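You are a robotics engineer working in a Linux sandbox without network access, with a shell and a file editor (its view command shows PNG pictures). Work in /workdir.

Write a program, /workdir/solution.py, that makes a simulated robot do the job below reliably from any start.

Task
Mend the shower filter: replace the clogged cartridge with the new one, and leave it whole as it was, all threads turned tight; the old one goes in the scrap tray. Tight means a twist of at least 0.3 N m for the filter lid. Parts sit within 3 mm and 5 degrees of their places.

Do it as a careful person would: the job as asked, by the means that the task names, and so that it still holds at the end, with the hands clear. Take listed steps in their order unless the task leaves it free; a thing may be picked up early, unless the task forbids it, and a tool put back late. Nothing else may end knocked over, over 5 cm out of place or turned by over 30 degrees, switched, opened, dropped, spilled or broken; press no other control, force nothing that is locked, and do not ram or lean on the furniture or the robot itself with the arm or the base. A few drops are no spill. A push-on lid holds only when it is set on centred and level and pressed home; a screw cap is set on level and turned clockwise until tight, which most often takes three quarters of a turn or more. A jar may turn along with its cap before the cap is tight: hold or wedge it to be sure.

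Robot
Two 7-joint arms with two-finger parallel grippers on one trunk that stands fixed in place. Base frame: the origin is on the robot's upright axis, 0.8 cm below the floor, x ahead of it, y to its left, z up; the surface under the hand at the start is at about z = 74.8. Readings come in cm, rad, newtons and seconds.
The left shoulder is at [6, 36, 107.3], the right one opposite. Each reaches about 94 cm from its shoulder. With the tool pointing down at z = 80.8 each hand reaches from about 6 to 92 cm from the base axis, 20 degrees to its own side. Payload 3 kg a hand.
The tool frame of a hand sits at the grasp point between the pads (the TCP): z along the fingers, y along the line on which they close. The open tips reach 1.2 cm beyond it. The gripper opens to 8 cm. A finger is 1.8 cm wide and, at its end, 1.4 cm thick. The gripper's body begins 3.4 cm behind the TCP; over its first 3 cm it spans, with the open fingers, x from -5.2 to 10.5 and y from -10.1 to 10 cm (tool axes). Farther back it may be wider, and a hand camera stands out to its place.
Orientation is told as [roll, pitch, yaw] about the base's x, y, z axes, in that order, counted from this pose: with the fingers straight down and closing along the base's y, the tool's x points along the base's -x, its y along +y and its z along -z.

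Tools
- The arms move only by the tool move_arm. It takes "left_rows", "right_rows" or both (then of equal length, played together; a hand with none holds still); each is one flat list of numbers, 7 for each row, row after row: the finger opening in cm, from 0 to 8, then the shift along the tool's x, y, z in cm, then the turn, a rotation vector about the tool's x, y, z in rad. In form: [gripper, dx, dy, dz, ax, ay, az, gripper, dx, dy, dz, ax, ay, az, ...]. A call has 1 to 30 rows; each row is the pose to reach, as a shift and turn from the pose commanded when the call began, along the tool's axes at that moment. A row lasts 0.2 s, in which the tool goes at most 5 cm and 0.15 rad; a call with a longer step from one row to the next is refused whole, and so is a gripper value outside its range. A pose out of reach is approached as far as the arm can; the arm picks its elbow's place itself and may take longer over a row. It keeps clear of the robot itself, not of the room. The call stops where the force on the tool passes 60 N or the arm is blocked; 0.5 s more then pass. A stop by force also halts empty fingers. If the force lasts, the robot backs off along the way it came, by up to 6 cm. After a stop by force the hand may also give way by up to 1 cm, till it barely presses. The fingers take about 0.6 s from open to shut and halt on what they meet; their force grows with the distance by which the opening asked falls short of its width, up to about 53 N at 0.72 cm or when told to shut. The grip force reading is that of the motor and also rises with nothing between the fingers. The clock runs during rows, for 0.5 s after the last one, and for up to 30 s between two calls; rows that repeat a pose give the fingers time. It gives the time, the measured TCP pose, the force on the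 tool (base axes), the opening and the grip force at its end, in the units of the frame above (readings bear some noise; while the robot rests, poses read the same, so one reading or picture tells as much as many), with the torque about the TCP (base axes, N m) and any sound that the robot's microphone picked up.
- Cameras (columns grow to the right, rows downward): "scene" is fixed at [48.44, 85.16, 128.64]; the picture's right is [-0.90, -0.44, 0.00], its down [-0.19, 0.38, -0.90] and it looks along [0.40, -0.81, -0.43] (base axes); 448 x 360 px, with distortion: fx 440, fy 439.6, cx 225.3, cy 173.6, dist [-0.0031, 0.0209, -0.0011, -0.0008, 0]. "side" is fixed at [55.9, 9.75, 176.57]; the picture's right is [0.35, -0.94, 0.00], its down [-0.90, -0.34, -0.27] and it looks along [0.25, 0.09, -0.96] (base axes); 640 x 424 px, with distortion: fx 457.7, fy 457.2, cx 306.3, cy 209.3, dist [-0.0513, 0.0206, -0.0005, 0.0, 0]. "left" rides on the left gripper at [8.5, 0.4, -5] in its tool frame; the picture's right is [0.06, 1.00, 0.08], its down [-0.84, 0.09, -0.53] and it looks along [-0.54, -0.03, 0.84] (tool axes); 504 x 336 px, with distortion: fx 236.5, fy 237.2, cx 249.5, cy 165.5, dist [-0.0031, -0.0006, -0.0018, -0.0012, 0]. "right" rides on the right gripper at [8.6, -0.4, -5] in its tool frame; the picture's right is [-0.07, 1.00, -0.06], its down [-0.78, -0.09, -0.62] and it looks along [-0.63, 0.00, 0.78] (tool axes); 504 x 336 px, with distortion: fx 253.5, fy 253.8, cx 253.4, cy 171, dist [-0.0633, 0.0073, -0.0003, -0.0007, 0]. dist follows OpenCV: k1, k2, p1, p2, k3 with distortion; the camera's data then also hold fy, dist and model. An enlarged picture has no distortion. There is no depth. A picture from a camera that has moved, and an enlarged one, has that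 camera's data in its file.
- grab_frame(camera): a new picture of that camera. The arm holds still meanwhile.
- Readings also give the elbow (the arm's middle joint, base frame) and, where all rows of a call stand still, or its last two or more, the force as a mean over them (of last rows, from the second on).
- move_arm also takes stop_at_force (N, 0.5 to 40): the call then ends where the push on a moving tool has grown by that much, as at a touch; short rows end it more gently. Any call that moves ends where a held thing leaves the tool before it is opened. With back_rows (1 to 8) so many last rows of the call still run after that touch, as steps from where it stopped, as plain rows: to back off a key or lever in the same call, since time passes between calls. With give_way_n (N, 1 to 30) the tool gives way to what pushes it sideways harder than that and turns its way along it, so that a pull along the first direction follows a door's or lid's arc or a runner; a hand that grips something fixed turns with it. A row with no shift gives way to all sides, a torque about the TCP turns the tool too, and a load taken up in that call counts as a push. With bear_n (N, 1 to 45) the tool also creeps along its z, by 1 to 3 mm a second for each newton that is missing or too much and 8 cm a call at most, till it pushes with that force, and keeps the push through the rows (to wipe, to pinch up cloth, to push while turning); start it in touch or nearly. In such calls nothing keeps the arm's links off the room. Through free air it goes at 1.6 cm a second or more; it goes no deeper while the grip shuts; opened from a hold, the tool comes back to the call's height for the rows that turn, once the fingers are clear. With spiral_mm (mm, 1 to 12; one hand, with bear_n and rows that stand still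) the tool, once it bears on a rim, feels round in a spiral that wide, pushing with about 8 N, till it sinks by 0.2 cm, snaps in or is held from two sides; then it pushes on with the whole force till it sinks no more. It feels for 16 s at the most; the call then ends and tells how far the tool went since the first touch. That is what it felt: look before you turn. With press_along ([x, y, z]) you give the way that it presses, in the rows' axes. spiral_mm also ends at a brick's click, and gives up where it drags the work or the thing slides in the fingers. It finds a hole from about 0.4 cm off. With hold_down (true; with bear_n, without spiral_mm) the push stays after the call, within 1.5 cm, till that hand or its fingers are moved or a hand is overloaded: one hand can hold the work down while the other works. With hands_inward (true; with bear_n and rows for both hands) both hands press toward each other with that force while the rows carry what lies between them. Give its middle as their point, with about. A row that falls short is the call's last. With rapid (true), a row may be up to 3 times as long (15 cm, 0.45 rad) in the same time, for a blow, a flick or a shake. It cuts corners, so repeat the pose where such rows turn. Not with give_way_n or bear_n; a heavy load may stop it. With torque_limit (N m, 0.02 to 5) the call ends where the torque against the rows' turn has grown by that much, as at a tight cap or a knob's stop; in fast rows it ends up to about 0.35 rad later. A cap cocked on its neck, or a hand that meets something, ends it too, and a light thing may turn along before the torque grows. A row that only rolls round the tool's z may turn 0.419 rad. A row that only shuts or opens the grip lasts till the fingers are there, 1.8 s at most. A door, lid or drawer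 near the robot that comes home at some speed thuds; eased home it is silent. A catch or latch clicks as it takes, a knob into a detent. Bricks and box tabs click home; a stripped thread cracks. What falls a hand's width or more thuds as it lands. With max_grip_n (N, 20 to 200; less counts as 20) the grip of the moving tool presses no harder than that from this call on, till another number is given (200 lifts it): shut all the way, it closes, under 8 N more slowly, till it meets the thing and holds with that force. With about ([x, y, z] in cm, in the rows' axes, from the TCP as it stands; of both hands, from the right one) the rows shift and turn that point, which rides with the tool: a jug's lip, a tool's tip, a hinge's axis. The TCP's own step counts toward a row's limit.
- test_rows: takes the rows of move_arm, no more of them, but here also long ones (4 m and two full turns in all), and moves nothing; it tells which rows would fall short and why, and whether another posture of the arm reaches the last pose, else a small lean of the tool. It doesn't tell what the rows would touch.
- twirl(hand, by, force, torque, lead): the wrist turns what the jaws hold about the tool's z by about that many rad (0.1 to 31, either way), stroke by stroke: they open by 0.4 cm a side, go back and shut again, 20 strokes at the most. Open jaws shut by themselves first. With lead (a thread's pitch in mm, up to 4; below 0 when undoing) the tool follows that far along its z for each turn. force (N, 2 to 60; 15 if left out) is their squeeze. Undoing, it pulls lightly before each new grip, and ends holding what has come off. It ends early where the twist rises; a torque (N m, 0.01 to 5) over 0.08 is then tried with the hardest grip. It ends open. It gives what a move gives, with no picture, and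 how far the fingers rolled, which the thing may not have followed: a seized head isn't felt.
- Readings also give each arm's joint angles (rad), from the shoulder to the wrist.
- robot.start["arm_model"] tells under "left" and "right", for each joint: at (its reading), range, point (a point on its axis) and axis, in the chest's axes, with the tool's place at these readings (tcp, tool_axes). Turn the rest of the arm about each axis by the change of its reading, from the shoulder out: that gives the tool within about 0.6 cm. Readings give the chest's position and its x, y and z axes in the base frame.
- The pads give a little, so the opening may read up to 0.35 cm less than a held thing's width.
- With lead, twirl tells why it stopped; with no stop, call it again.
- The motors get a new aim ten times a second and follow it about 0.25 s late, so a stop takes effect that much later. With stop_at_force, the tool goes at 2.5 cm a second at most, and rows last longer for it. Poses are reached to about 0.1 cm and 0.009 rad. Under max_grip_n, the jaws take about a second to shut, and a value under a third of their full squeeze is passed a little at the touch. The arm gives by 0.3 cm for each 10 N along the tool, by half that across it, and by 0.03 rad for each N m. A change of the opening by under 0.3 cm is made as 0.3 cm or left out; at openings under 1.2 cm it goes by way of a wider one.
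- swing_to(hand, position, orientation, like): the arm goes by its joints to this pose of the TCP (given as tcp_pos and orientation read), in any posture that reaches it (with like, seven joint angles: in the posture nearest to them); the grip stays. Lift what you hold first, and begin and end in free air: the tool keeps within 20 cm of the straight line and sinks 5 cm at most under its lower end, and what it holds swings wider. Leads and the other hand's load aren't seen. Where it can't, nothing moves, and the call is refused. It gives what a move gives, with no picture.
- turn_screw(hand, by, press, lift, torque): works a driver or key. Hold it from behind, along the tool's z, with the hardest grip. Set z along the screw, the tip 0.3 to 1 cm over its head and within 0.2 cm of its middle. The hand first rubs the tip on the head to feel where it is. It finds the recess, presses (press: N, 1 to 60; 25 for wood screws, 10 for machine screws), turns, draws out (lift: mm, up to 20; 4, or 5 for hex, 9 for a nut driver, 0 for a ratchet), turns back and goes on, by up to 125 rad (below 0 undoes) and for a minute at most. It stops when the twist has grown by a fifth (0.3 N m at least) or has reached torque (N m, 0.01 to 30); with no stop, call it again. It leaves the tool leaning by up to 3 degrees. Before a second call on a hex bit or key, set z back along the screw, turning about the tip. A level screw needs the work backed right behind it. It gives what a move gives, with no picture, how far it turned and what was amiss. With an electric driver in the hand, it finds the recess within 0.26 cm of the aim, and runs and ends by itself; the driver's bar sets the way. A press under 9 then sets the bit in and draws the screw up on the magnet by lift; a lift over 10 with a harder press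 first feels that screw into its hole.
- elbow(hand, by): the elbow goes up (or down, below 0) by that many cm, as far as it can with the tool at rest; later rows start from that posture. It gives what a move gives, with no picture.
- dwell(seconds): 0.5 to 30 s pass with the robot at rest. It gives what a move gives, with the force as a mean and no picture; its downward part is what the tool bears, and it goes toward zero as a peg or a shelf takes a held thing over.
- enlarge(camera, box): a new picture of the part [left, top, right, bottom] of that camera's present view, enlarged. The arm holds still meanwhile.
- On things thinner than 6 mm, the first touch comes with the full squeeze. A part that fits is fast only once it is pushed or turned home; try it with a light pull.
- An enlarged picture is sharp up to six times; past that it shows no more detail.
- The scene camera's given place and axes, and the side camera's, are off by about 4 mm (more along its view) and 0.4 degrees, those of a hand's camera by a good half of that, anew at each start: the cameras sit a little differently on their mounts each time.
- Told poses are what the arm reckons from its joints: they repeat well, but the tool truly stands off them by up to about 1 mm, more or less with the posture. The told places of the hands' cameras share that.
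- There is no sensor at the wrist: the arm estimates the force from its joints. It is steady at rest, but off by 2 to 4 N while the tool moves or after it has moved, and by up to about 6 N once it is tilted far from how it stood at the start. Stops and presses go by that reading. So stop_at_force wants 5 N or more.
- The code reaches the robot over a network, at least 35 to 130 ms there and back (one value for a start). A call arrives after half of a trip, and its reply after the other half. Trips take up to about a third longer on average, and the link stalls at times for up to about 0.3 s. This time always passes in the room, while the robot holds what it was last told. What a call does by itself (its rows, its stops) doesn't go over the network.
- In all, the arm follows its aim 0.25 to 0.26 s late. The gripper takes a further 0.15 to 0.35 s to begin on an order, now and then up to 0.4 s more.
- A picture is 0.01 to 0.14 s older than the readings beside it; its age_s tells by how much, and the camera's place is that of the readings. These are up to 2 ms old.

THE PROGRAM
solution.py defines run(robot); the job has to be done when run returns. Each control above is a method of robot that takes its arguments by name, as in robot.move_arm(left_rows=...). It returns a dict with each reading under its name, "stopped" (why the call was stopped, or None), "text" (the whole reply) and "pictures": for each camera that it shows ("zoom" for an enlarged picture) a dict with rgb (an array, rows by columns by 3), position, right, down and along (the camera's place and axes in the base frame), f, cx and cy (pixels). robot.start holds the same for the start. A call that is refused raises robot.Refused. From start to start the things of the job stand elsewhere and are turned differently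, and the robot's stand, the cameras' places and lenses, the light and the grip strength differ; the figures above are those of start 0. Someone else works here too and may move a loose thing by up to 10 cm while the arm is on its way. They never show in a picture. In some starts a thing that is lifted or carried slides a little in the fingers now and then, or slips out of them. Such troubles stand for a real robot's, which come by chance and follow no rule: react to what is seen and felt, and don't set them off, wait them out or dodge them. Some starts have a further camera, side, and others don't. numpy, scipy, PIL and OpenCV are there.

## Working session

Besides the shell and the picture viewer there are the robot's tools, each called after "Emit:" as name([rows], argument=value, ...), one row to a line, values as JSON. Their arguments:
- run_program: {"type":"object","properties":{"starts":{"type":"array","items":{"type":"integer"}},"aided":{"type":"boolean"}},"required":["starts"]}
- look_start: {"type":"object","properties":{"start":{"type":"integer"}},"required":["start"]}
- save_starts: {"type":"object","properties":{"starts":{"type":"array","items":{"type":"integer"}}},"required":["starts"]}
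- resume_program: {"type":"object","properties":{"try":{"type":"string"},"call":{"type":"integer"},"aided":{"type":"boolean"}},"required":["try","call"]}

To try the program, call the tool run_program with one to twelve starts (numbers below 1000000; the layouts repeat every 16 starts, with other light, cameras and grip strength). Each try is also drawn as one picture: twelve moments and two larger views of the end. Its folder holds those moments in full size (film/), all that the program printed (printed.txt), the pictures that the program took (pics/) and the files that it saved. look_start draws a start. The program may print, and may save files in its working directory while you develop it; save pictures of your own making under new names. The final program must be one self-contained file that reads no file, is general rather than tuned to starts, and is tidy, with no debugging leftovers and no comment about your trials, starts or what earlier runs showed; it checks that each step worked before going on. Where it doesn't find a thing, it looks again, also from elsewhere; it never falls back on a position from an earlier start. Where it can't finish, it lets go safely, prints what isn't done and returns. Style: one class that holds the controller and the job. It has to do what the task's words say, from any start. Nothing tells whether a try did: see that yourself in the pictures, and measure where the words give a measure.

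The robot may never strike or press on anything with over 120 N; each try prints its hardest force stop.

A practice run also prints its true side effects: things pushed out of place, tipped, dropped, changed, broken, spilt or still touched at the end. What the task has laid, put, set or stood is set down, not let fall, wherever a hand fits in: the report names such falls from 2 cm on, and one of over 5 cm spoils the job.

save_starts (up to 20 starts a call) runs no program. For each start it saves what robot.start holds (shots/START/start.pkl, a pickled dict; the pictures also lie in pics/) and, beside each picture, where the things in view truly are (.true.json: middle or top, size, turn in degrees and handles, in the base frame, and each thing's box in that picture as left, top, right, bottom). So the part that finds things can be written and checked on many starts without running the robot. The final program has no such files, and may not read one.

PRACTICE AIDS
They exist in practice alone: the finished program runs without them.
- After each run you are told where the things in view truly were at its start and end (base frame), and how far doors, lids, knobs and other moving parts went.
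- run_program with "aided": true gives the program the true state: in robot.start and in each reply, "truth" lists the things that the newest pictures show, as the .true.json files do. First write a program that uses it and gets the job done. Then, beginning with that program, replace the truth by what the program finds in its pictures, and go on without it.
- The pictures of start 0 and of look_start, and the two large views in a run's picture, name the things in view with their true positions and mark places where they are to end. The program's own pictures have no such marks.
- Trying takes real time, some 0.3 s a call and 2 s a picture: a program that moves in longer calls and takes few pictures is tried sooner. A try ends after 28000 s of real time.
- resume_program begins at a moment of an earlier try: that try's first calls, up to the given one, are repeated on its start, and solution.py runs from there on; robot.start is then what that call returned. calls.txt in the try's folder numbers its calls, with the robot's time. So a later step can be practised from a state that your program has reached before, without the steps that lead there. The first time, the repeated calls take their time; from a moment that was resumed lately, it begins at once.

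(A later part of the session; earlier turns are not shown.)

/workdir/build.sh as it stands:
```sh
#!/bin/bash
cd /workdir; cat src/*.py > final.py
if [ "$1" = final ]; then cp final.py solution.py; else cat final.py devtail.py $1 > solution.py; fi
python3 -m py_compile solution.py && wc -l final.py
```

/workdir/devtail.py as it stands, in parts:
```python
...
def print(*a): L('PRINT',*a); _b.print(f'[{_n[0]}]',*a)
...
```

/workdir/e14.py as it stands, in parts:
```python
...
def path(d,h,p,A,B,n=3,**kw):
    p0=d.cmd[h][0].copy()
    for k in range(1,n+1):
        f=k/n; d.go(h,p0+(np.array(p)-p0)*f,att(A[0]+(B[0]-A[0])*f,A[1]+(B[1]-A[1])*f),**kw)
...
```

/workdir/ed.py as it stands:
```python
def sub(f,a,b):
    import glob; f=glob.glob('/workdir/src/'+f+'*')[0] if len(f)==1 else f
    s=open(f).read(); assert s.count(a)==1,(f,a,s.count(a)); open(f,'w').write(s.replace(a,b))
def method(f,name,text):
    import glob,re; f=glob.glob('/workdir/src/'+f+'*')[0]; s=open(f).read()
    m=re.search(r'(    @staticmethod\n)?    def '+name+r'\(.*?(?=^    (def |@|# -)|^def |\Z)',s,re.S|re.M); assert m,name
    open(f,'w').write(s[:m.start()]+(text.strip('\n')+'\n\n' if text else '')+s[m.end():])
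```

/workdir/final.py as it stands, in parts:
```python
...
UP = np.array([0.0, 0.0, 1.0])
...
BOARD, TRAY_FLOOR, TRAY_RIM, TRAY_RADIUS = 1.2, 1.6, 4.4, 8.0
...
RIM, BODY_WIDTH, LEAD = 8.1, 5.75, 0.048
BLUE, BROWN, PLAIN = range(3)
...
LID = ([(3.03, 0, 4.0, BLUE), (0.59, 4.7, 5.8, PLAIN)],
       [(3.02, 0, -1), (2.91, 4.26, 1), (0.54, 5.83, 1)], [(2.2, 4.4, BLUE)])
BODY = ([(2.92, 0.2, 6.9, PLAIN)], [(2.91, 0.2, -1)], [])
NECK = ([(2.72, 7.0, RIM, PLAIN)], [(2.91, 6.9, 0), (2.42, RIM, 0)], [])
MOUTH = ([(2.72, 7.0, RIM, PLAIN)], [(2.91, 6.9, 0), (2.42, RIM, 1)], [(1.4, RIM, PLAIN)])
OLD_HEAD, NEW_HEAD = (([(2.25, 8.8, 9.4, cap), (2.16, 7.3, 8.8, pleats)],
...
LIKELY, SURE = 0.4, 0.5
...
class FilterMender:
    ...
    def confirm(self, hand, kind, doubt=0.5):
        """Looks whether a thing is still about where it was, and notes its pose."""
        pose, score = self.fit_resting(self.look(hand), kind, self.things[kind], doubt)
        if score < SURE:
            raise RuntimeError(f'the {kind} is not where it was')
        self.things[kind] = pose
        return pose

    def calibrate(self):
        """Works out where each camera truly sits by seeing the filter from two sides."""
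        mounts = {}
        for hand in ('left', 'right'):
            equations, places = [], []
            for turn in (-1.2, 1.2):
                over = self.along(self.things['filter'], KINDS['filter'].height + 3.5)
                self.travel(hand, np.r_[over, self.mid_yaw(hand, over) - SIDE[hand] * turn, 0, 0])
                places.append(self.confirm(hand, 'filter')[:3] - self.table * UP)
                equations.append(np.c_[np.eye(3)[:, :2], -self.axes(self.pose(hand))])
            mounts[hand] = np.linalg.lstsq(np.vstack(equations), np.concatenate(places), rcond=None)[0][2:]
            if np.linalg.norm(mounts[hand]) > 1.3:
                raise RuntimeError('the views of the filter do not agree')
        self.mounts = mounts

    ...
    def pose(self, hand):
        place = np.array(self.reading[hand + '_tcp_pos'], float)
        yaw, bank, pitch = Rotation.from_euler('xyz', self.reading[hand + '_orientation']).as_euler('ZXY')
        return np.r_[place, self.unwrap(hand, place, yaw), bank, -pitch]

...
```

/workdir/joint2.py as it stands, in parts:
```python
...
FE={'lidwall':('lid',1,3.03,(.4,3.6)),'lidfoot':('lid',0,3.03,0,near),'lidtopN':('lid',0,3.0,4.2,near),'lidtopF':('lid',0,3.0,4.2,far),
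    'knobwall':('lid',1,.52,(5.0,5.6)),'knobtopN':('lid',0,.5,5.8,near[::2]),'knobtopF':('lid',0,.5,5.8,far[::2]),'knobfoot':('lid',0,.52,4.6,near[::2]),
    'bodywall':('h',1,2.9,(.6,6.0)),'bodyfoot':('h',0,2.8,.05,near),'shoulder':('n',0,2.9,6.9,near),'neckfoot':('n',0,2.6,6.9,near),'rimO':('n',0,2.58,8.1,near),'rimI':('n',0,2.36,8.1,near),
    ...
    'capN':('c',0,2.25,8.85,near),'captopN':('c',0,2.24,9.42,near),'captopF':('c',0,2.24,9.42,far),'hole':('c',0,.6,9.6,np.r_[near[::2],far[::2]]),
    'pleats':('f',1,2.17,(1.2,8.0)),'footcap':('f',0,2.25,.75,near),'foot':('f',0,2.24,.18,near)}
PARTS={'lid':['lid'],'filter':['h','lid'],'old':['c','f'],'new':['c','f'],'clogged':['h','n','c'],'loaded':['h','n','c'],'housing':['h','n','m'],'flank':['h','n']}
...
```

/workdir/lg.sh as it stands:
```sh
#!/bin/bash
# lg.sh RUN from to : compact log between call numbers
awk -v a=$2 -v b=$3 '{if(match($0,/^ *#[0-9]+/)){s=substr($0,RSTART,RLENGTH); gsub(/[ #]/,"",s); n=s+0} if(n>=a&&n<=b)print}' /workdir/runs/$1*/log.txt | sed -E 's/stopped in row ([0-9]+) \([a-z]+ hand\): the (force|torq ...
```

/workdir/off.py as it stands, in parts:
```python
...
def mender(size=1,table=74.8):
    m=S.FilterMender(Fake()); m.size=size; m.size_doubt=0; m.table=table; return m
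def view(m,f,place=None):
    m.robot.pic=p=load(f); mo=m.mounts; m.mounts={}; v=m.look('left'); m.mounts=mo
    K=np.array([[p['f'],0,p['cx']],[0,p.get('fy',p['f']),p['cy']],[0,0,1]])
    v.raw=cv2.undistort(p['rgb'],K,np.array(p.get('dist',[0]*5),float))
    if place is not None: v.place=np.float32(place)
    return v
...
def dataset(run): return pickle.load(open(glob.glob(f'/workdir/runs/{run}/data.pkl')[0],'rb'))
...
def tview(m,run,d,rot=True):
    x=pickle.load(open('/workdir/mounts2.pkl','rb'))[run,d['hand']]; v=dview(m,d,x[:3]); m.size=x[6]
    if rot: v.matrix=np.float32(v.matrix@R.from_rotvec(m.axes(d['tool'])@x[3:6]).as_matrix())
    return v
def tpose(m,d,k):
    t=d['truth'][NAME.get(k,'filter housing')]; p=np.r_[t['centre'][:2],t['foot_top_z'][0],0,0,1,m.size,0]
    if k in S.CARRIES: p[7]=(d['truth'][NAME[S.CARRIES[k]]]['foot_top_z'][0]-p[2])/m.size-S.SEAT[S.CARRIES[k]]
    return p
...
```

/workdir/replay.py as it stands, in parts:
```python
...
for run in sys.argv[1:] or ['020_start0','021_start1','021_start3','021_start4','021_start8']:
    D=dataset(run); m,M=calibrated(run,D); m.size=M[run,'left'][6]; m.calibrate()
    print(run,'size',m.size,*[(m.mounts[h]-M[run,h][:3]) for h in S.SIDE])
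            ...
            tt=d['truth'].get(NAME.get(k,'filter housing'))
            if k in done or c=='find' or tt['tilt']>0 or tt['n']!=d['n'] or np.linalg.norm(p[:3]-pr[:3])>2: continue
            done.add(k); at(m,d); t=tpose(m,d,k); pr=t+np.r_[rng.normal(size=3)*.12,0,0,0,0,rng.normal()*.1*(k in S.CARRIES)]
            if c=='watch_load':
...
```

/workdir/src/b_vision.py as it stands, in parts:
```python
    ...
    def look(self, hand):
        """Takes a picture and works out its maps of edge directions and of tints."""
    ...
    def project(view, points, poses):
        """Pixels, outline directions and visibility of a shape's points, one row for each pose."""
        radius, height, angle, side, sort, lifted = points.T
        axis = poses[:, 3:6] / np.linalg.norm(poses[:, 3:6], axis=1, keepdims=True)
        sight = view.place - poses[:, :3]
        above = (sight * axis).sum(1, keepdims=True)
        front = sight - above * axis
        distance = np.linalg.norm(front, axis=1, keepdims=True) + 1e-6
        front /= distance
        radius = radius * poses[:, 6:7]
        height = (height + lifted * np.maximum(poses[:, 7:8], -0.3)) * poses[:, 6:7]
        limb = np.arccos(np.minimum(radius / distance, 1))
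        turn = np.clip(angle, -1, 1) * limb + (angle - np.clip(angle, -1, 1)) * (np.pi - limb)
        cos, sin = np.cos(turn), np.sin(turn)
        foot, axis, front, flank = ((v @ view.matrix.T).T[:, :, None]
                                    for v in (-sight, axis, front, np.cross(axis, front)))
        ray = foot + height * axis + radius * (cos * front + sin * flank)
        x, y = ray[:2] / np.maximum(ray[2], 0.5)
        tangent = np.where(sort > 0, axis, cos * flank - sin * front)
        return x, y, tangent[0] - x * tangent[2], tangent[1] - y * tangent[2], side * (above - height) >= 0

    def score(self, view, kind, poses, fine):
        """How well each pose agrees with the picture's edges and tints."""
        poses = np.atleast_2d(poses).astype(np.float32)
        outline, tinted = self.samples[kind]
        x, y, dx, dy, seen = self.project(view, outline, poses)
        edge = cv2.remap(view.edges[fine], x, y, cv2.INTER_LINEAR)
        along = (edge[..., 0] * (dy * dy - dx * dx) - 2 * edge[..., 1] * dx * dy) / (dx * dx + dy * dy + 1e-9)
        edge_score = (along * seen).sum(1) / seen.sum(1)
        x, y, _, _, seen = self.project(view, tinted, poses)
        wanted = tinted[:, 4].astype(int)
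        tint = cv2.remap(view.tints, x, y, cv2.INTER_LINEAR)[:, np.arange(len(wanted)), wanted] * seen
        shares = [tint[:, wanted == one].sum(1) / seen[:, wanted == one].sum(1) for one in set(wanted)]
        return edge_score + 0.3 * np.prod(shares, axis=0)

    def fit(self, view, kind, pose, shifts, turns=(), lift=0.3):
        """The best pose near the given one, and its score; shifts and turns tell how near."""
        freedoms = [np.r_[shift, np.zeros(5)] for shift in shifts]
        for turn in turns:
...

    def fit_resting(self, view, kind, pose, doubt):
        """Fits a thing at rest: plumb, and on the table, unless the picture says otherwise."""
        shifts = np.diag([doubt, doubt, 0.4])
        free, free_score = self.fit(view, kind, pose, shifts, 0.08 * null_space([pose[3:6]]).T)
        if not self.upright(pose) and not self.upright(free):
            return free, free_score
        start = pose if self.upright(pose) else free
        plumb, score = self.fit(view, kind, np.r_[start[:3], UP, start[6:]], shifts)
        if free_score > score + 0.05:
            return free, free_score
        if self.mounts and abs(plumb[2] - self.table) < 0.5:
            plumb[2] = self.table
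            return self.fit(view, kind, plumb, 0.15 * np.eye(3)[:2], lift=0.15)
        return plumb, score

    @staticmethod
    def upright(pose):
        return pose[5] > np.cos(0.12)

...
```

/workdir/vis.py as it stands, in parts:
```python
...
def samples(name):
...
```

View /workdir/v/a.png

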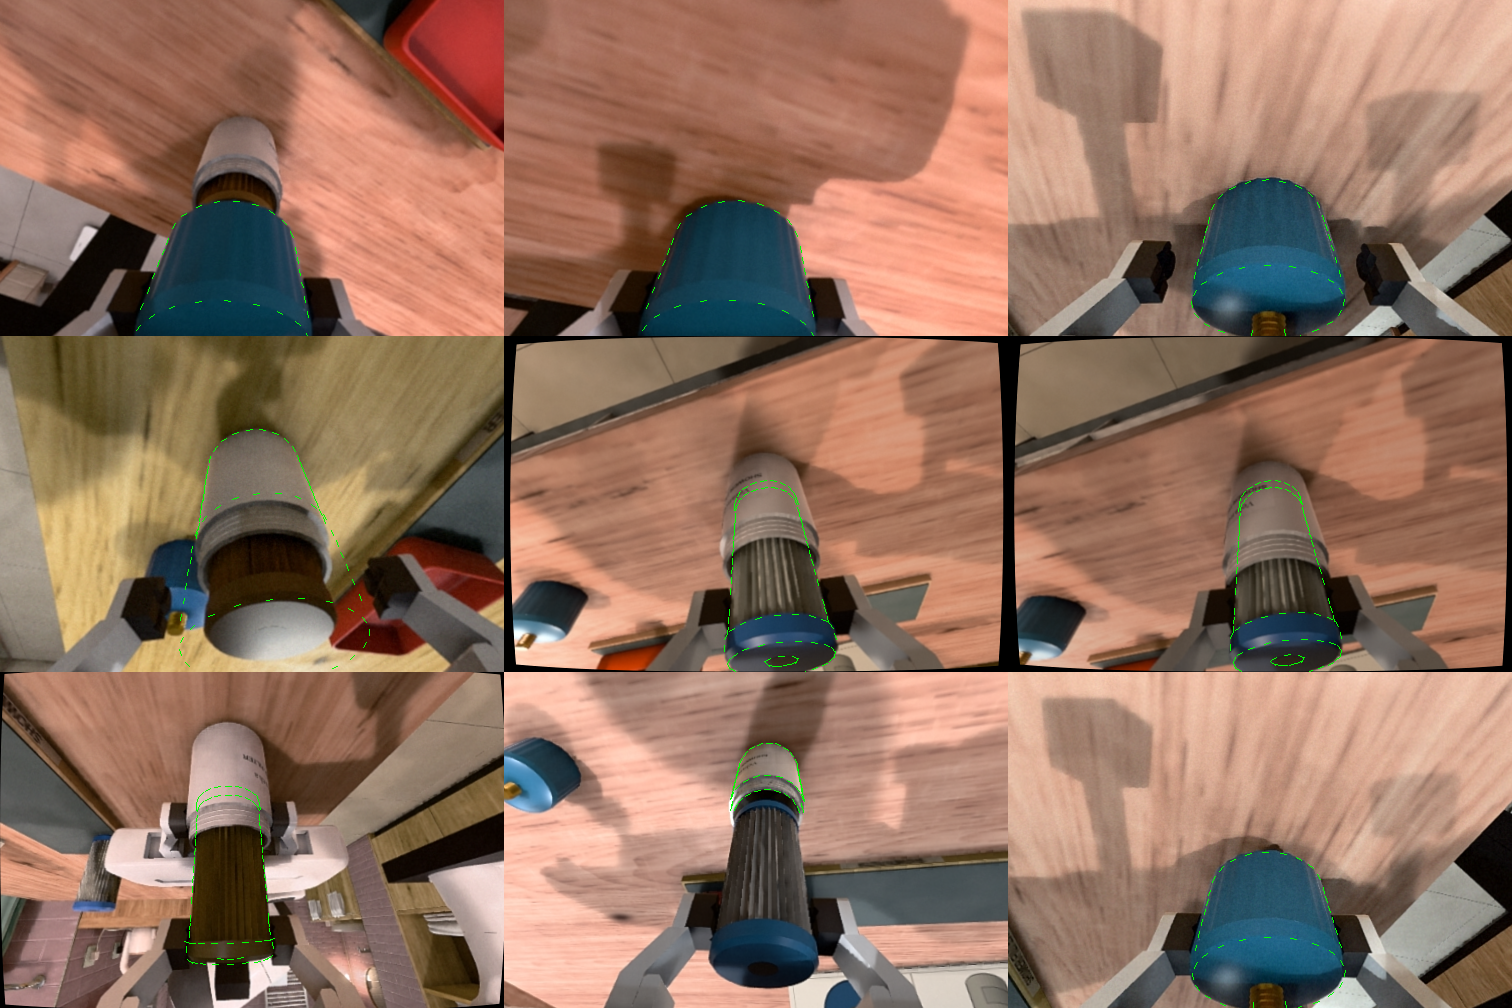

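```bash
cd /workdir && sed -i "s/'knobwall':/'ribs':('lid',0,2.95,3.55,near),'knobwall':/; s/'pleats':/'neckwall':('n',1,2.72,(7.6,8.0)),'pleats':/" joint2.py && python3 joint2.py 2>&1 | grep -E "ribs|lidtop|neckwall|lidfoot"
python3 - <<'EOF'
from ed import *
method('b','score','''
    def score(self, view, kind, poses, fine):
        """How well each pose agrees with the edges and tints; a third may lie outside the picture."""
        poses = np.atleast_2d(poses).astype(np.float32)
        outline, tinted = self.samples[kind]
        x, y, dx, dy, seen = self.project(view, outline, poses)
        edge = cv2.remap(view.edges[fine], x, y, cv2.INTER_LINEAR)
        along = (edge[..., 0] * (dy * dy - dx * dx) - 2 * edge[..., 1] * dx * dy) / (dx * dx + dy * dy + 1e-9)
        edge_score = (along * seen).sum(1) / (seen.sum(1) + 0.1)
        shown = np.minimum(1.5 * seen.sum(1) / (outline[:, 3] == 0).sum(), 1)
        x, y, _, _, seen = self.project(view, tinted, poses)
        wanted = tinted[:, 4].astype(int)
        wrong = (1 - cv2.remap(view.tints, x, y, cv2.INTER_LINEAR)[:, np.arange(len(wanted)), wanted]) * seen
        shares = [1 - wrong[:, wanted == one].sum(1) / np.maximum(seen[:, wanted == one].sum(1), 9)
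                  for one in set(wanted)]
        return shown * (edge_score + 0.3 * np.prod(shares, axis=0))
''')
sub('b','''        return x, y, tangent[0] - x * tangent[2], tangent[1] - y * tangent[2], side * (above - height) >= 0
''','''        rows, columns = view.rgb.shape[:2]
        seen = (side * (above - height) >= 0) & (x > 0) & (y > 0) & (x < columns - 1) & (y < rows - 1)
        return x, y, tangent[0] - x * tangent[2], tangent[1] - y * tangent[2], seen
''')
method('b','fit_resting','''
    def fit_resting(self, view, kind, pose, doubt):
        """Fits a thing at rest: plumb on the table, board or tray, unless the picture says otherwise."""
        shifts = np.diag([doubt, doubt, 0.4])
        free, score = self.fit(view, kind, pose, shifts, 0.08 * null_space([pose[3:6]]).T)
        standing = self.upright(free) and free[2] < self.table + TRAY_FLOOR + 0.8
        fits = [(score - (0.15 if standing else 0.08), free, score)]
        if self.upright(pose) or standing:
            start = pose if self.upright(pose) else free
            for level in self.table + np.array([0, BOARD, TRAY_FLOOR]):
                if abs(level - start[2]) < 1.5:
                    plumb, score = self.fit(view, kind, np.r_[start[:2], level, UP, start[6:]], shifts[:2])
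                    fits.append((score - 0.07 * np.sqrt(abs(level - start[2])), plumb, score))
        return max(fits, key=lambda fit: fit[0])[1:]
''')
EOF
```

```text
   lidfoot [3.03 0.  ] [ 3.004 -0.059] 1573 found 0.93 res 0.65
   lidtopN [3.  4.2] [2.946 4.28 ] 1573 found 0.70 res 0.68
   lidtopF [3.  4.2] [2.887 4.266] 1573 found 0.68 res 0.63
      ribs [2.95 3.55] [3.089 3.736] 1573 found 0.52 res 0.79
  neckwall [2.72 0.  ] [2.429 0.   ] 288 found 0.94 res 0.48
```

```bash
cd /workdir && python3 - <<'EOF'
from ed import *
sub('a',"NECK = ([(2.72, 7.0, RIM, PLAIN)], [","NECK = ([], [")
sub('a',"MOUTH = ([(2.72, 7.0, RIM, PLAIN)], [","MOUTH = ([], [")
EOF
./build.sh; python3 - <<'EOF'
import sys; sys.path.insert(0,'/workdir')
from off import *
m=mender(); V=[]
for r,i in ((1,19),(3,56),(3,19),(8,19),(4,18),(1,33)):
    run='021_start%d'%r; d=dataset(run)[i]; v=tview(m,run,d); V.append((v,tpose(m,d,'lid')))
T=m.samples['lid'][1]
for h in np.arange(3.2,4.5,.05):
    m.samples['x']=(np.array([(2.97,h,a,0,0,0) for a in np.linspace(-.8,.8,21)],np.float32),T)
    print('%.2f'%h,np.round([m.score(v,'x',p,True)[0]-.3 for v,p in V],2))
EOF
sed -i "s/if k in done or c=='find'/if (run[-1],i) in (('0',25),('8',31),('8',32)) or (k=='old' and i==22) or k in done or c=='find'/" replay.py; python3 replay.py
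```

```text
1055 final.py
3.20 [ 0.   -0.05 -0.03 -0.23 -0.08  0.06]
3.25 [-0.   -0.07 -0.01 -0.23 -0.11  0.04]
3.30 [ 0.02 -0.04 -0.03 -0.24 -0.1   0.02]
3.35 [ 0.   -0.05 -0.05 -0.23 -0.08  0.02]
3.40 [-0.03 -0.02 -0.05 -0.21 -0.08  0.01]
3.45 [-0.03  0.03  0.01 -0.21 -0.06  0.02]
3.50 [ 0.    0.15  0.04 -0.2  -0.03  0.05]
3.55 [ 0.07  0.33  0.11 -0.16  0.01  0.12]
3.60 [ 0.18  0.22  0.23 -0.07  0.09  0.24]
3.65 [0.31 0.01 0.22 0.05 0.2  0.38]
3.70 [ 0.25 -0.06  0.05  0.08  0.17  0.2 ]
3.75 [ 0.08 -0.1  -0.03 -0.01  0.08  0.05]
3.80 [ 0.03 -0.09 -0.04 -0.11  0.    0.04]
3.85 [ 0.01 -0.06 -0.04 -0.16 -0.04  0.02]
3.90 [-0.02 -0.07 -0.06 -0.19 -0.07 -0.01]
3.95 [-0.01 -0.1  -0.1  -0.21 -0.12 -0.04]
4.00 [-0.05 -0.11 -0.09 -0.24 -0.12 -0.02]
4.05 [-0.07 -0.12 -0.05 -0.25 -0.11 -0.03]
4.10 [-0.01 -0.08 -0.07 -0.22 -0.11  0.  ]
4.15 [ 0.    0.06 -0.03 -0.18 -0.07  0.01]
4.20 [-0.    0.25  0.07 -0.13 -0.04  0.05]
4.25 [ 0.11  0.18  0.36 -0.    0.06  0.27]
4.30 [ 0.37 -0.03  0.26  0.21  0.22  0.41]
4.35 [ 0.32 -0.08  0.03  0.23  0.23  0.18]
4.40 [ 0.13 -0.03 -0.03  0.05  0.12  0.08]
4.45 [ 0.06 -0.06 -0.04 -0.08  0.04  0.04]
020_start0 size 1.0012303036853525 [-0.07 -0.00 -0.10] [ 0.05  0.01 -0.12]
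021_start1 size 0.9715746120642376 [-0.11  0.05 -0.13] [ 0.00  0.07 -0.05]
021_start3 size 0.8839511930974765 [-0.01  0.07 -0.23] [-0.04  0.00  0.08]
021_start4 size 0.9989021321707794 [ 0.04 -0.02 -0.06] [-0.02  0.08  0.19]
021_start8 size 0.9001201052315017 [-0.05 -0.02  0.26] [-0.02  0.05 -0.42]
clogged confirm side         n 3 max [0.09 0.40 0.03 0.00 0.04] score 0.78-0.83 ('start8', 21)
filter close_fi far          n 3 max [0.08 0.08 0.03 0.00 0.26] score 0.67-0.77 ('start8', 51)
filter confirm far           n 8 max [0.07 0.08 0.13 0.00 0.38] score 0.59-0.81 ('start8', 15)
filter confirm near          n16 max [0.09 0.10 0.13 0.00 0.40] score 0.54-0.94 ('start8', 56)
filter confirm side          n 8 max [0.09 0.35 0.13 0.00 0.17] score 0.55-0.79 ('start8', 14)
filter watch_lo near         n 6 max [0.06 0.11 0.18 0.00 0.12] score 0.60-0.96 ('start8', 54)
flank <genexpr far           n 5 max [0.15 0.11 0.13 0.00 0.00] score 0.86-0.92 ('start8', 18)
flank put_on far             n 7 max [0.12 0.09 0.10 0.00 0.00] score 0.70-0.89 ('start3', 46)
lid confirm far              n 4 max [0.09 0.12 0.32 0.01 0.00] score 0.67-0.83 ('start8', 46)
lid confirm near             n 8 max [0.16 0.10 0.31 0.14 0.00] score 0.63-0.90 ('start3', 49)
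lid watch_lo near            n16 max [0.17 0.20 0.31 0.14 0.00] score 0.54-0.89 ('start3', 18)
loaded confirm far           n 3 max [0.02 0.04 0.03 0.00 0.15] score 0.59-0.75 ('start8', 45)
loaded confirm near          n 1 max [0.03 0.06 0.01 0.00 0.07] score 0.75-0.75 ('start1', 30)
new confirm far              n 3 max [0.14 0.07 0.13 0.00 0.00] score 0.58-0.77 ('start8', 26)
new confirm near             n 3 max [0.06 0.06 0.36 0.00 0.00] score 0.57-0.76 ('start8', 27)
new watch_lo near            n 8 max [0.18 0.06 0.39 0.00 0.00] score 0.48-0.77 ('start8', 28)
old confirm near             n 3 max [0.13 0.34 0.16 0.02 0.00] score 0.59-0.74 ('start8', 24)
old discard_ far             n 3 max [0.33 0.08 0.13 0.00 0.00] score 0.76-0.78 ('start8', 25)
old watch_lo near            n 2 max [0.02 0.23 0.22 0.00 0.00] score 0.78-0.81 ('start8', 23)
```

```bash
cd /workdir && python3 - <<'EOF'
from ed import *
sub('a',"[(3.02, 0, -1), (2.91, 4.26, 1),","[(3.02, 0, -1), (2.97, 3.63, 0), (2.92, 4.25, 1),")
sub('c','''                places.append(self.confirm(hand, 'filter')[:3] - self.table * UP)
''','''                pose, score = self.fit(self.look(hand), 'filter', self.things['filter'], 0.35 * np.eye(3))
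                if score < SURE:
                    raise RuntimeError('the filter is not where it was')
                places.append(pose[:3] - self.table * UP)
''')
EOF
./build.sh; python3 replay.py
```

```text
1058 final.py
020_start0 size 1.0012303036853525 [-0.08  0.01 -0.09] [ 0.04  0.01 -0.09]
021_start1 size 0.9715746120642376 [-0.10  0.06 -0.21] [-0.00  0.07 -0.09]
021_start3 size 0.8839511930974765 [-0.04  0.08  0.01] [-0.03  0.00 -0.02]
021_start4 size 0.9989021321707794 [ 0.04 -0.02 -0.11] [-0.00  0.07 -0.10]
021_start8 size 0.9001201052315017 [-0.01 -0.02 -0.05] [-0.03  0.05 -0.26]
clogged confirm side         n 3 max [0.10 0.25 0.03 0.00 0.04] score 0.78-0.83 ('start8', 21)
filter close_fi far          n 3 max [0.08 0.08 0.03 0.00 0.17] score 0.64-0.75 ('start8', 51)
filter confirm far           n 8 max [0.07 0.08 0.13 0.00 0.13] score 0.57-0.79 ('start4', 15)
filter confirm near          n16 max [0.08 0.10 0.13 0.00 0.22] score 0.55-0.89 ('start1', 17)
filter confirm side          n 8 max [0.09 0.21 0.13 0.00 0.14] score 0.52-0.75 ('start8', 14)
filter watch_lo near         n 6 max [0.08 0.07 0.08 0.00 0.13] score 0.54-0.92 ('start1', 41)
flank <genexpr far           n 5 max [0.07 0.09 0.13 0.00 0.00] score 0.85-0.93 ('start4', 18)
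flank put_on far             n 7 max [0.06 0.07 0.03 0.00 0.00] score 0.73-0.92 ('start3', 46)
lid confirm far              n 4 max [0.10 0.12 0.03 0.00 0.00] score 0.62-0.77 ('start3', 55)
lid confirm near             n 8 max [0.13 0.13 0.11 0.01 0.00] score 0.59-0.83 ('start3', 49)
lid watch_lo near            n16 max [0.09 0.10 0.27 0.01 0.00] score 0.51-0.79 ('start1', 35)
loaded confirm far           n 3 max [0.04 0.03 0.03 0.00 0.10] score 0.61-0.76 ('start1', 31)
loaded confirm near          n 1 max [0.06 0.06 0.01 0.00 0.10] score 0.75-0.75 ('start1', 30)
new confirm far              n 3 max [0.04 0.07 0.13 0.00 0.00] score 0.63-0.79 ('start8', 26)
new confirm near             n 3 max [0.11 0.05 0.13 0.00 0.00] score 0.49-0.79 ('start8', 27)
new watch_lo near            n 8 max [0.16 0.06 0.23 0.00 0.00] score 0.48-0.77 ('start8', 28)
old confirm near             n 3 max [0.05 0.13 0.11 0.02 0.00] score 0.63-0.74 ('start8', 24)
old discard_ far             n 3 max [0.14 0.08 0.13 0.00 0.00] score 0.77-0.79 ('start8', 25)
old watch_lo near            n 2 max [0.06 0.02 0.11 0.00 0.00] score 0.78-0.81 ('start3', 23)
```

```bash
cd /workdir && sed -i "s/m.size=M\[run,'left'\]\[6\]; m.calibrate()/m.size+=0.03\/6.06; m.calibrate()/; s/t=tpose(m,d,k); pr=/sz=m.size; m.size=M[run,'left'][6]; t=tpose(m,d,k); m.size=sz; pr=/" replay.py && python3 replay.py
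```

```text
020_start0 size 1.0082508250825084 [-0.03  0.01 -0.24] [ 0.10  0.01 -0.21]
021_start1 size 0.9702970297029703 [-0.11  0.06 -0.18] [-0.01  0.07 -0.07]
021_start3 size 0.8762376237623763 [-0.11  0.08  0.17] [-0.10  0.00  0.14]
021_start4 size 1.0148514851485149 [ 0.18 -0.01 -0.43] [ 0.13  0.07 -0.39]
021_start8 size 0.8910891089108912 [-0.10 -0.02  0.11] [-0.12  0.05 -0.13]
clogged confirm side         n 3 max [0.10 0.19 0.03 0.00 0.05] score 0.78-0.83 ('start8', 21)
filter close_fi far          n 3 max [0.06 0.09 0.03 0.00 0.26] score 0.64-0.75 ('start8', 51)
filter confirm far           n 8 max [0.07 0.08 0.13 0.00 0.15] score 0.57-0.79 ('start4', 15)
filter confirm near          n16 max [0.08 0.09 0.13 0.00 0.21] score 0.55-0.89 ('start1', 17)
filter confirm side          n 8 max [0.09 0.19 0.13 0.00 0.12] score 0.52-0.76 ('start8', 14)
filter watch_lo near         n 6 max [0.07 0.11 0.06 0.00 0.13] score 0.52-0.92 ('start1', 41)
flank <genexpr far           n 5 max [0.07 0.08 0.13 0.00 0.00] score 0.85-0.93 ('start4', 18)
flank put_on far             n 7 max [0.10 0.07 0.03 0.00 0.00] score 0.72-0.92 ('start8', 29)
lid confirm far              n 4 max [0.09 0.14 0.03 0.00 0.00] score 0.62-0.75 ('start3', 55)
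lid confirm near             n 8 max [0.15 0.18 0.13 0.01 0.00] score 0.53-0.83 ('start3', 56)
lid watch_lo near            n16 max [0.08 0.11 0.27 0.01 0.00] score 0.50-0.80 ('start4', 18)
loaded confirm far           n 3 max [0.04 0.03 0.03 0.00 0.10] score 0.60-0.76 ('start1', 31)
loaded confirm near          n 1 max [0.06 0.06 0.01 0.00 0.10] score 0.75-0.75 ('start1', 30)
new confirm far              n 3 max [0.09 0.07 0.13 0.00 0.00] score 0.62-0.79 ('start8', 26)
new confirm near             n 3 max [0.11 0.05 0.13 0.00 0.00] score 0.51-0.76 ('start8', 27)
new watch_lo near            n 8 max [0.16 0.06 0.22 0.00 0.00] score 0.48-0.77 ('start8', 28)
old confirm near             n 3 max [0.05 0.18 0.11 0.02 0.00] score 0.63-0.74 ('start8', 24)
old discard_ far             n 3 max [0.16 0.09 0.13 0.00 0.00] score 0.77-0.79 ('start3', 25)
old watch_lo near            n 2 max [0.10 0.08 0.13 0.00 0.00] score 0.78-0.81 ('start3', 23)
```

```bash
cd /workdir && ./lg.sh 021_start8 152 215 140 | grep -v oracle | head -70
```

```text
#152 t335.6 l n2 [81.39 13.08 82.44] [-0.002 -0.113 -0.293] F [-1.2 -0.2 -2.2] tw -0.10 o 3.99 
#153 pic left
#154 t341.1 l n24 [66.73 0.75 88.66] [-0.002 -0.113 -0.293] F [1.0 1.1 -1.2] tw -0.11 o 3.99 
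#155 t341.9 l n1 [66.03 -0.09 88.73] [0.007 -0.113 -0.304] F [-1.1 2.4 -0.4] tw -0.08 o 3.99 
#156 pic left
#157 t342.8 l n1 [66.07 -0.04 88.69] [-0.003 -0.114 -0.3] F [-1.4 1.8 0.1] tw -0.10 o 3.99 
#158 t344.8 l n20 [66.15 -0.16 86.88] [-0.002 -0.113 -0.302] F [-0.3 0.5 -1.4] tw -0.11 o 3.99 STOP8 force
#159 t346.3 l n24 [66.11 -0.16 86.72] [-0.004 -0.113 -0.302] F [-0.4 -0.6 0.4] tw -0.10 o 3.99 STOP5 force
#160 t347.5 l n3 [66.06 -0.09 87.53] [-0.002 -0.113 -0.302] F [1.8 1.5 -3.4] tw -0.07 o 3.99 
#161 t348.3 l n1 [66.3 -0.01 87.59] [-0.003 -0.113 -0.3] F [1.3 1.8 -3.6] tw -0.06 o 3.99 
#162 t349.7 l n17 [66.3 -0.03 86.68] [-0.002 -0.113 -0.302] F [1.8 2.9 -3.0] tw -0.09 o 3.99 STOP4 force
#163 t351.0 l n24 [66.34 -0.07 86.67] [-0.002 -0.113 -0.302] F [2.5 2.2 -3.6] tw -0.10 o 3.99 STOP4 force
#164 t352.2 l n3 [66.27 -0.04 87.55] [-0.004 -0.113 -0.302] F [0.9 1.2 -3.5] tw -0.04 o 3.99 
#165 t353.0 l n1 [65.84 0.13 87.57] [0.007 -0.113 -0.302] F [0.5 0.2 -3.2] tw -0.06 o 3.99 
#166 t354.4 l n17 [65.87 0.14 86.65] [0.006 -0.112 -0.302] F [0.1 -0.3 -3.0] tw -0.09 o 3.99 STOP5 force
#167 t355.9 l n24 [65.86 0.14 86.62] [0.006 -0.112 -0.302] F [0.3 -0.6 -3.6] tw -0.13 o 3.99 STOP4 force
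#168 t357.1 l n3 [65.86 0.06 87.52] [0.006 -0.114 -0.302] F [-0.3 0.6 -4.3] tw 0.02 o 3.99 
#169 t357.8 l n1 [65.98 -0.36 87.5] [-0.004 -0.113 -0.302] F [-1.0 1.6 -3.0] tw -0.10 o 3.99 
#170 t359.2 l n17 [66.02 -0.38 86.63] [-0.002 -0.113 -0.302] F [0.2 1.2 -1.0] tw -0.14 o 3.99 STOP4 force
#171 t360.6 l n24 [66.07 -0.42 86.61] [-0.004 -0.113 -0.302] F [0.8 0.9 0.0] tw -0.15 o 3.99 STOP4 force
#172 t361.7 l n3 [66.06 -0.39 87.49] [-0.004 -0.113 -0.302] F [0.1 0.8 -1.7] tw -0.14 o 3.99 
#173 t362.5 l n1 [66.25 0.22 87.51] [-0.004 -0.113 -0.302] F [0.1 0.7 -1.3] tw -0.13 o 3.99 
#174 t364.1 l n17 [66.27 0.29 86.57] [0.005 -0.113 -0.302] F [0.8 1.3 -3.1] tw -0.15 o 3.99 STOP5 force
#175 t365.5 l n24 [66.28 0.24 86.46] [0.005 -0.113 -0.302] F [-0.6 1.8 -3.5] tw -0.15 o 3.99 STOP4 force
#176 t366.6 l n3 [66.28 0.25 87.38] [0.005 -0.113 -0.302] F [0.6 0.5 -3.1] tw -0.04 o 3.99 
#177 t367.6 l n1 [65.58 -0.13 87.38] [-0.002 -0.114 -0.307] F [1.1 0.7 -2.5] tw -0.06 o 3.99 
#178 t369.1 l n17 [65.65 -0.16 86.42] [0.0 -0.114 -0.307] F [-0.5 1.2 -1.4] tw -0.18 o 3.99 STOP5 force
#179 t370.5 l n24 [65.63 -0.16 86.4] [0.0 -0.114 -0.307] F [-0.5 0.6 -1.2] tw -0.20 o 3.99 STOP4 force
#180 t371.6 l n3 [65.6 -0.16 87.28] [-0.002 -0.114 -0.307] F [-0.2 -1.2 -1.9] tw -0.07 o 3.99 
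#181 t372.4 l n1 [66.36 -0.32 87.3] [-0.002 -0.114 -0.298] F [0.4 -0.3 -1.1] tw -0.05 o 3.99 
#182 t373.8 l n17 [66.38 -0.24 86.39] [0.0 -0.114 -0.298] F [0.2 -1.1 -1.4] tw -0.09 o 3.99 STOP4 force
#183 t375.1 l n24 [66.4 -0.25 86.4] [-0.002 -0.114 -0.298] F [0.6 -0.7 -1.3] tw -0.09 o 3.99 STOP3 force
#184 t376.2 l n3 [66.42 -0.29 87.28] [-0.002 -0.114 -0.298] F [1.7 -1.8 -2.3] tw -0.04 o 3.99 
#185 t377.0 l n1 [65.93 0.42 87.31] [-0.002 -0.113 -0.309] F [0.4 -1.2 -1.8] tw -0.08 o 3.99 
#186 t378.6 l n17 [65.92 0.43 86.37] [-0.002 -0.113 -0.307] F [1.1 -0.8 -2.6] tw -0.08 o 3.99 STOP5 force
#187 t379.9 l n24 [65.92 0.42 86.36] [-0.002 -0.113 -0.307] F [2.0 0.5 -2.3] tw -0.05 o 3.99 STOP4 force
#188 t381.1 l n3 [65.85 0.42 87.25] [-0.002 -0.113 -0.307] F [-0.4 1.6 -4.0] tw 0.04 o 3.99 
#189 t381.9 l n1 [65.78 -0.51 87.25] [0.009 -0.113 -0.309] F [-1.5 2.6 -2.4] tw -0.07 o 3.99 
#190 t383.4 l n17 [65.82 -0.53 86.36] [0.007 -0.114 -0.3] F [1.8 0.9 -0.7] tw -0.05 o 3.99 STOP5 force
#191 t384.7 l n24 [65.86 -0.53 86.36] [0.007 -0.112 -0.3] F [1.7 0.8 -1.0] tw -0.02 o 3.99 STOP4 force
#192 t385.9 l n3 [65.84 -0.52 87.23] [0.007 -0.114 -0.3] F [2.7 2.4 -1.8] tw 0.02 o 3.99 
#193 t386.6 l n1 [66.51 0.04 87.18] [-0.002 -0.114 -0.309] F [0.1 1.4 -1.4] tw -0.04 o 3.99 
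#194 t388.2 l n16 [66.55 0.09 86.23] [-0.002 -0.114 -0.307] F [0.5 2.3 -3.6] tw -0.09 o 3.99 STOP5 force
#195 t389.6 l n24 [66.55 0.08 86.22] [-0.002 -0.114 -0.307] F [1.0 2.8 -3.0] tw -0.08 o 3.99 STOP4 force
#196 t390.8 l n3 [66.48 0.12 87.12] [-0.002 -0.114 -0.307] F [1.1 0.5 -2.7] tw -0.03 o 3.99 
#197 t391.6 l n1 [65.53 0.2 87.13] [-0.002 -0.105 -0.299] F [0.4 1.2 -2.3] tw -0.09 o 3.99 
#198 t393.1 l n16 [65.53 0.11 86.22] [-0.002 -0.113 -0.298] F [0.2 1.5 -2.7] tw -0.10 o 3.99 STOP5 force
#199 t394.4 l n24 [65.53 0.1 86.21] [-0.002 -0.113 -0.298] F [0.8 1.5 -2.1] tw -0.14 o 3.99 STOP4 force
#200 t395.6 l n3 [65.58 0.11 87.06] [-0.002 -0.113 -0.298] F [1.0 -0.7 -2.6] tw -0.05 o 3.99 
PRINT Setback: the new does not go on the housing.
> let_go
#201 t396.8 l n3 [65.57 0.11 87.03] [-0.002 -0.113 -0.298] F [0.9 -0.8 -2.6] tw -0.04 o 3.99 
#202 pic left
> set_down [60.10 6.00] 73.43
#203 t400.3 l n14 [60.31 5.82 83.15] [-0.003 -0.122 -0.3] F [3.0 -1.1 7.6] tw -0.09 o 3.99 
#204 pic left
#205 t401.4 l n2 [60.1 6.03 82.39] [0.0 -0.122 -0.302] F [0.8 -1.0 6.5] tw -0.08 o 3.99 
#206 t402.7 l n13 [60.0 6.16 82.06] [0.0 -0.114 -0.3] F [0.4 1.5 -2.0] tw -0.04 o 3.99 STOP4 force
#207 t403.8 l n18 [59.96 6.18 82.06] [0.0 -0.112 -0.3] F [0.1 0.9 -2.1] tw -0.06 o 3.99 STOP3 force
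#208 pic left
PRINT While setting down: something is in the way under the new.
#209 t405.1 l n3 [59.98 6.17 82.07] [0.0 -0.114 -0.3] F [0.1 1.0 -2.2] tw -0.06 o 3.99 
#210 t406.1 l n13 [59.95 6.16 82.05] [0.0 -0.114 -0.3] F [-2.0 1.3 -1.0] tw -0.01 o 3.99 STOP2 force
#211 t407.3 l n24 [59.98 6.19 82.05] [0.0 -0.114 -0.3] F [-1.3 1.3 -1.6] tw -0.03 o 3.99 STOP3 force
#212 t408.9 l n3 [59.98 6.18 82.05] [0.0 -0.112 -0.3] F [-1.6 1.9 0.7] tw -0.03 o 7.98 
#213 t412.5 l n15 [61.97 30.97 104.48] [0.004 0.002 0.0] F [-0.8 1.8 0.8] tw -0.01 o 7.98 
> take_stock
#214 t414.5 r n7 [58.98 -17.0 104.4] [0.0 -0.002 0.003] F [0.6 -0.8 -1.6] tw -0.03 o 7.98 
#215 t416.4 l n7 [59.02 16.94 104.51] [-0.002 0.002 0.0] F [3.3 2.3 0.9] tw -0.09 o 7.98 
```

```bash
cd /workdir && for s in 8 3 1; do echo start $s; awk '/> press_home/{p=1} /> close_filter/{p=0} p' runs/021_start$s/log.txt | sed -E 's/stopped in row ([0-9]+) \([a-z]+ hand\): the (force|torque).*/STOP\1/; s/, / /g; s/^ +//; s/\[-?0\.[0-9]+ -?0\.[0-9]+ -?0\.[0-9]+\] F/F/; s/ tw .* o / o /' | cut -c1-160 | head -40; done
```

```text
start 8
> press_home
#242 t460.3 r n7 [61.92 -31.0 104.41] F [0.4 -0.1 -2.5] o 7.98 
#243 t463.7 l n13 [60.19 6.14 87.4] F [-0.1 2.4 0.4] o 7.98 
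#244 pic left
= oracle loaded [60.10 6.10 73.40 0.00 0.00 1.00 0.89 0.84] truth@244 [60.1 6.1] foot 73.4 tilt 0 yaw -61.0 | part@244 foot 74.9 yaw 64.0
#245 t465.8 l n3 [60.18 6.17 87.41] F [-0.2 2.2 0.7] o 0.0 
#246 t466.5 l n1 [60.07 6.05 87.42] F [0.6 2.4 0.3] o 0.0 
#247 t469.4 l n16 [60.11 6.04 84.81] F [2.1 0.8 0.5] o 0.0 STOP11
#248 t470.7 l n10 [60.15 6.04 84.76] F [1.4 1.4 0.0] o 0.0 STOP4
#249 t471.9 l n3 [60.14 6.06 84.37] F [-0.6 1.1 8.2] o 0.0 
#250 t473.0 l n3 [60.18 6.04 84.03] F [-0.5 0.3 14.8] o 0.0 
#251 t474.2 l n3 [60.2 6.04 84.03] F [-4.0 3.4 30.9] o 0.0 
#252 t475.4 l n3 [60.2 6.03 84.03] F [-5.3 5.0 42.0] o 0.0 
#253 t476.2 l n1 [60.2 6.03 84.03] F [-4.0 2.9 44.8] o 0.0 
#254 t479.4 l n13 [59.81 6.28 86.61] F [0.9 3.4 0.0] o 0.0 
#255 t481.1 l n3 [59.81 6.27 86.6] F [0.9 3.4 0.1] o 8.01 
start 3
> press_home
#242 t463.9 r n7 [61.87 -31.04 105.33] F [2.5 -1.0 -1.2] o 8.02 
#243 t467.2 l n14 [59.62 6.13 88.04] F [0.2 0.1 0.7] o 7.94 
#244 pic left
= oracle loaded [59.60 6.10 74.30 0.00 0.00 1.00 0.87 0.76] truth@244 [59.6 6.1] foot 74.3 tilt 0 yaw -50.0 | part@244 foot 75.7 yaw -41.0
#245 t469.3 l n3 [59.62 6.15 88.01] F [0.4 0.2 0.4] o 0.0 
#246 t470.1 l n1 [59.62 6.15 88.01] F [0.4 0.1 0.4] o 0.0 
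#247 t472.9 l n15 [59.58 6.1 85.4] F [-0.1 0.3 -0.2] o 0.0 STOP11
#248 t474.3 l n9 [59.64 6.1 85.25] F [-0.2 0.6 0.5] o 0.0 STOP4
#249 t475.5 l n3 [59.6 6.05 84.89] F [-0.9 1.4 8.2] o 0.0 
#250 t476.7 l n3 [59.59 6.04 84.75] F [-4.6 1.9 20.2] o 0.0 
#251 t477.9 l n3 [59.58 6.01 84.74] F [-10.8 4.4 37.1] o 0.0 
#252 t478.8 l n2 [59.59 6.01 84.74] F [-12.8 4.0 44.2] o 0.0 
#253 t479.6 l n1 [59.59 6.01 84.74] F [-13.4 2.4 46.1] o 0.0 
#254 t482.8 l n13 [59.55 6.36 87.43] F [0.1 1.1 -1.2] o 0.0 
#255 t484.6 l n3 [59.6 6.39 87.44] F [0.1 -0.3 -0.2] o 8.02 
start 1
> press_home
#168 t365.4 l n14 [65.66 -0.1 89.18] F [-0.8 0.0 -3.4] o 8.0 
#169 pic left
= oracle loaded [65.70 0.00 74.20 0.00 0.00 1.00 0.97 0.50] truth@169 [65.7 0.0] foot 74.2 tilt 0 yaw 37.0 | part@169 foot 75.5 yaw 126.0
#170 t367.5 l n3 [65.65 -0.08 89.2] F [-0.3 0.0 -3.4] o 0.0 
#171 t368.3 l n1 [65.77 0.09 89.16] F [0.1 0.4 -2.1] o 0.0 
#172 t372.1 l n16 [65.69 -0.13 85.53] F [-0.4 -1.5 -1.5] o 0.0 STOP16
#173 t373.7 l n6 [65.68 -0.03 85.52] F [-0.7 -0.9 -0.9] o 0.0 STOP4
#174 t374.9 l n3 [65.77 -0.1 85.51] F [-2.1 0.0 12.3] o 0.0 
#175 t376.1 l n3 [65.84 -0.13 85.52] F [-1.8 -1.2 25.0] o 0.0 
#176 t377.4 l n3 [65.84 -0.13 85.52] F [-3.7 -0.7 36.7] o 0.0 
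#177 t378.4 l n2 [65.83 -0.12 85.52] F [0.6 -3.6 40.9] o 0.0 
#178 t379.3 l n1 [65.79 -0.09 85.53] F [2.6 -5.2 43.2] o 0.0 
#179 t382.5 l n13 [65.23 0.39 87.8] F [0.0 0.1 -1.9] o 0.0 
#180 t384.3 l n3 [65.25 0.43 87.79] F [0.0 0.1 -1.9] o 7.97 
```

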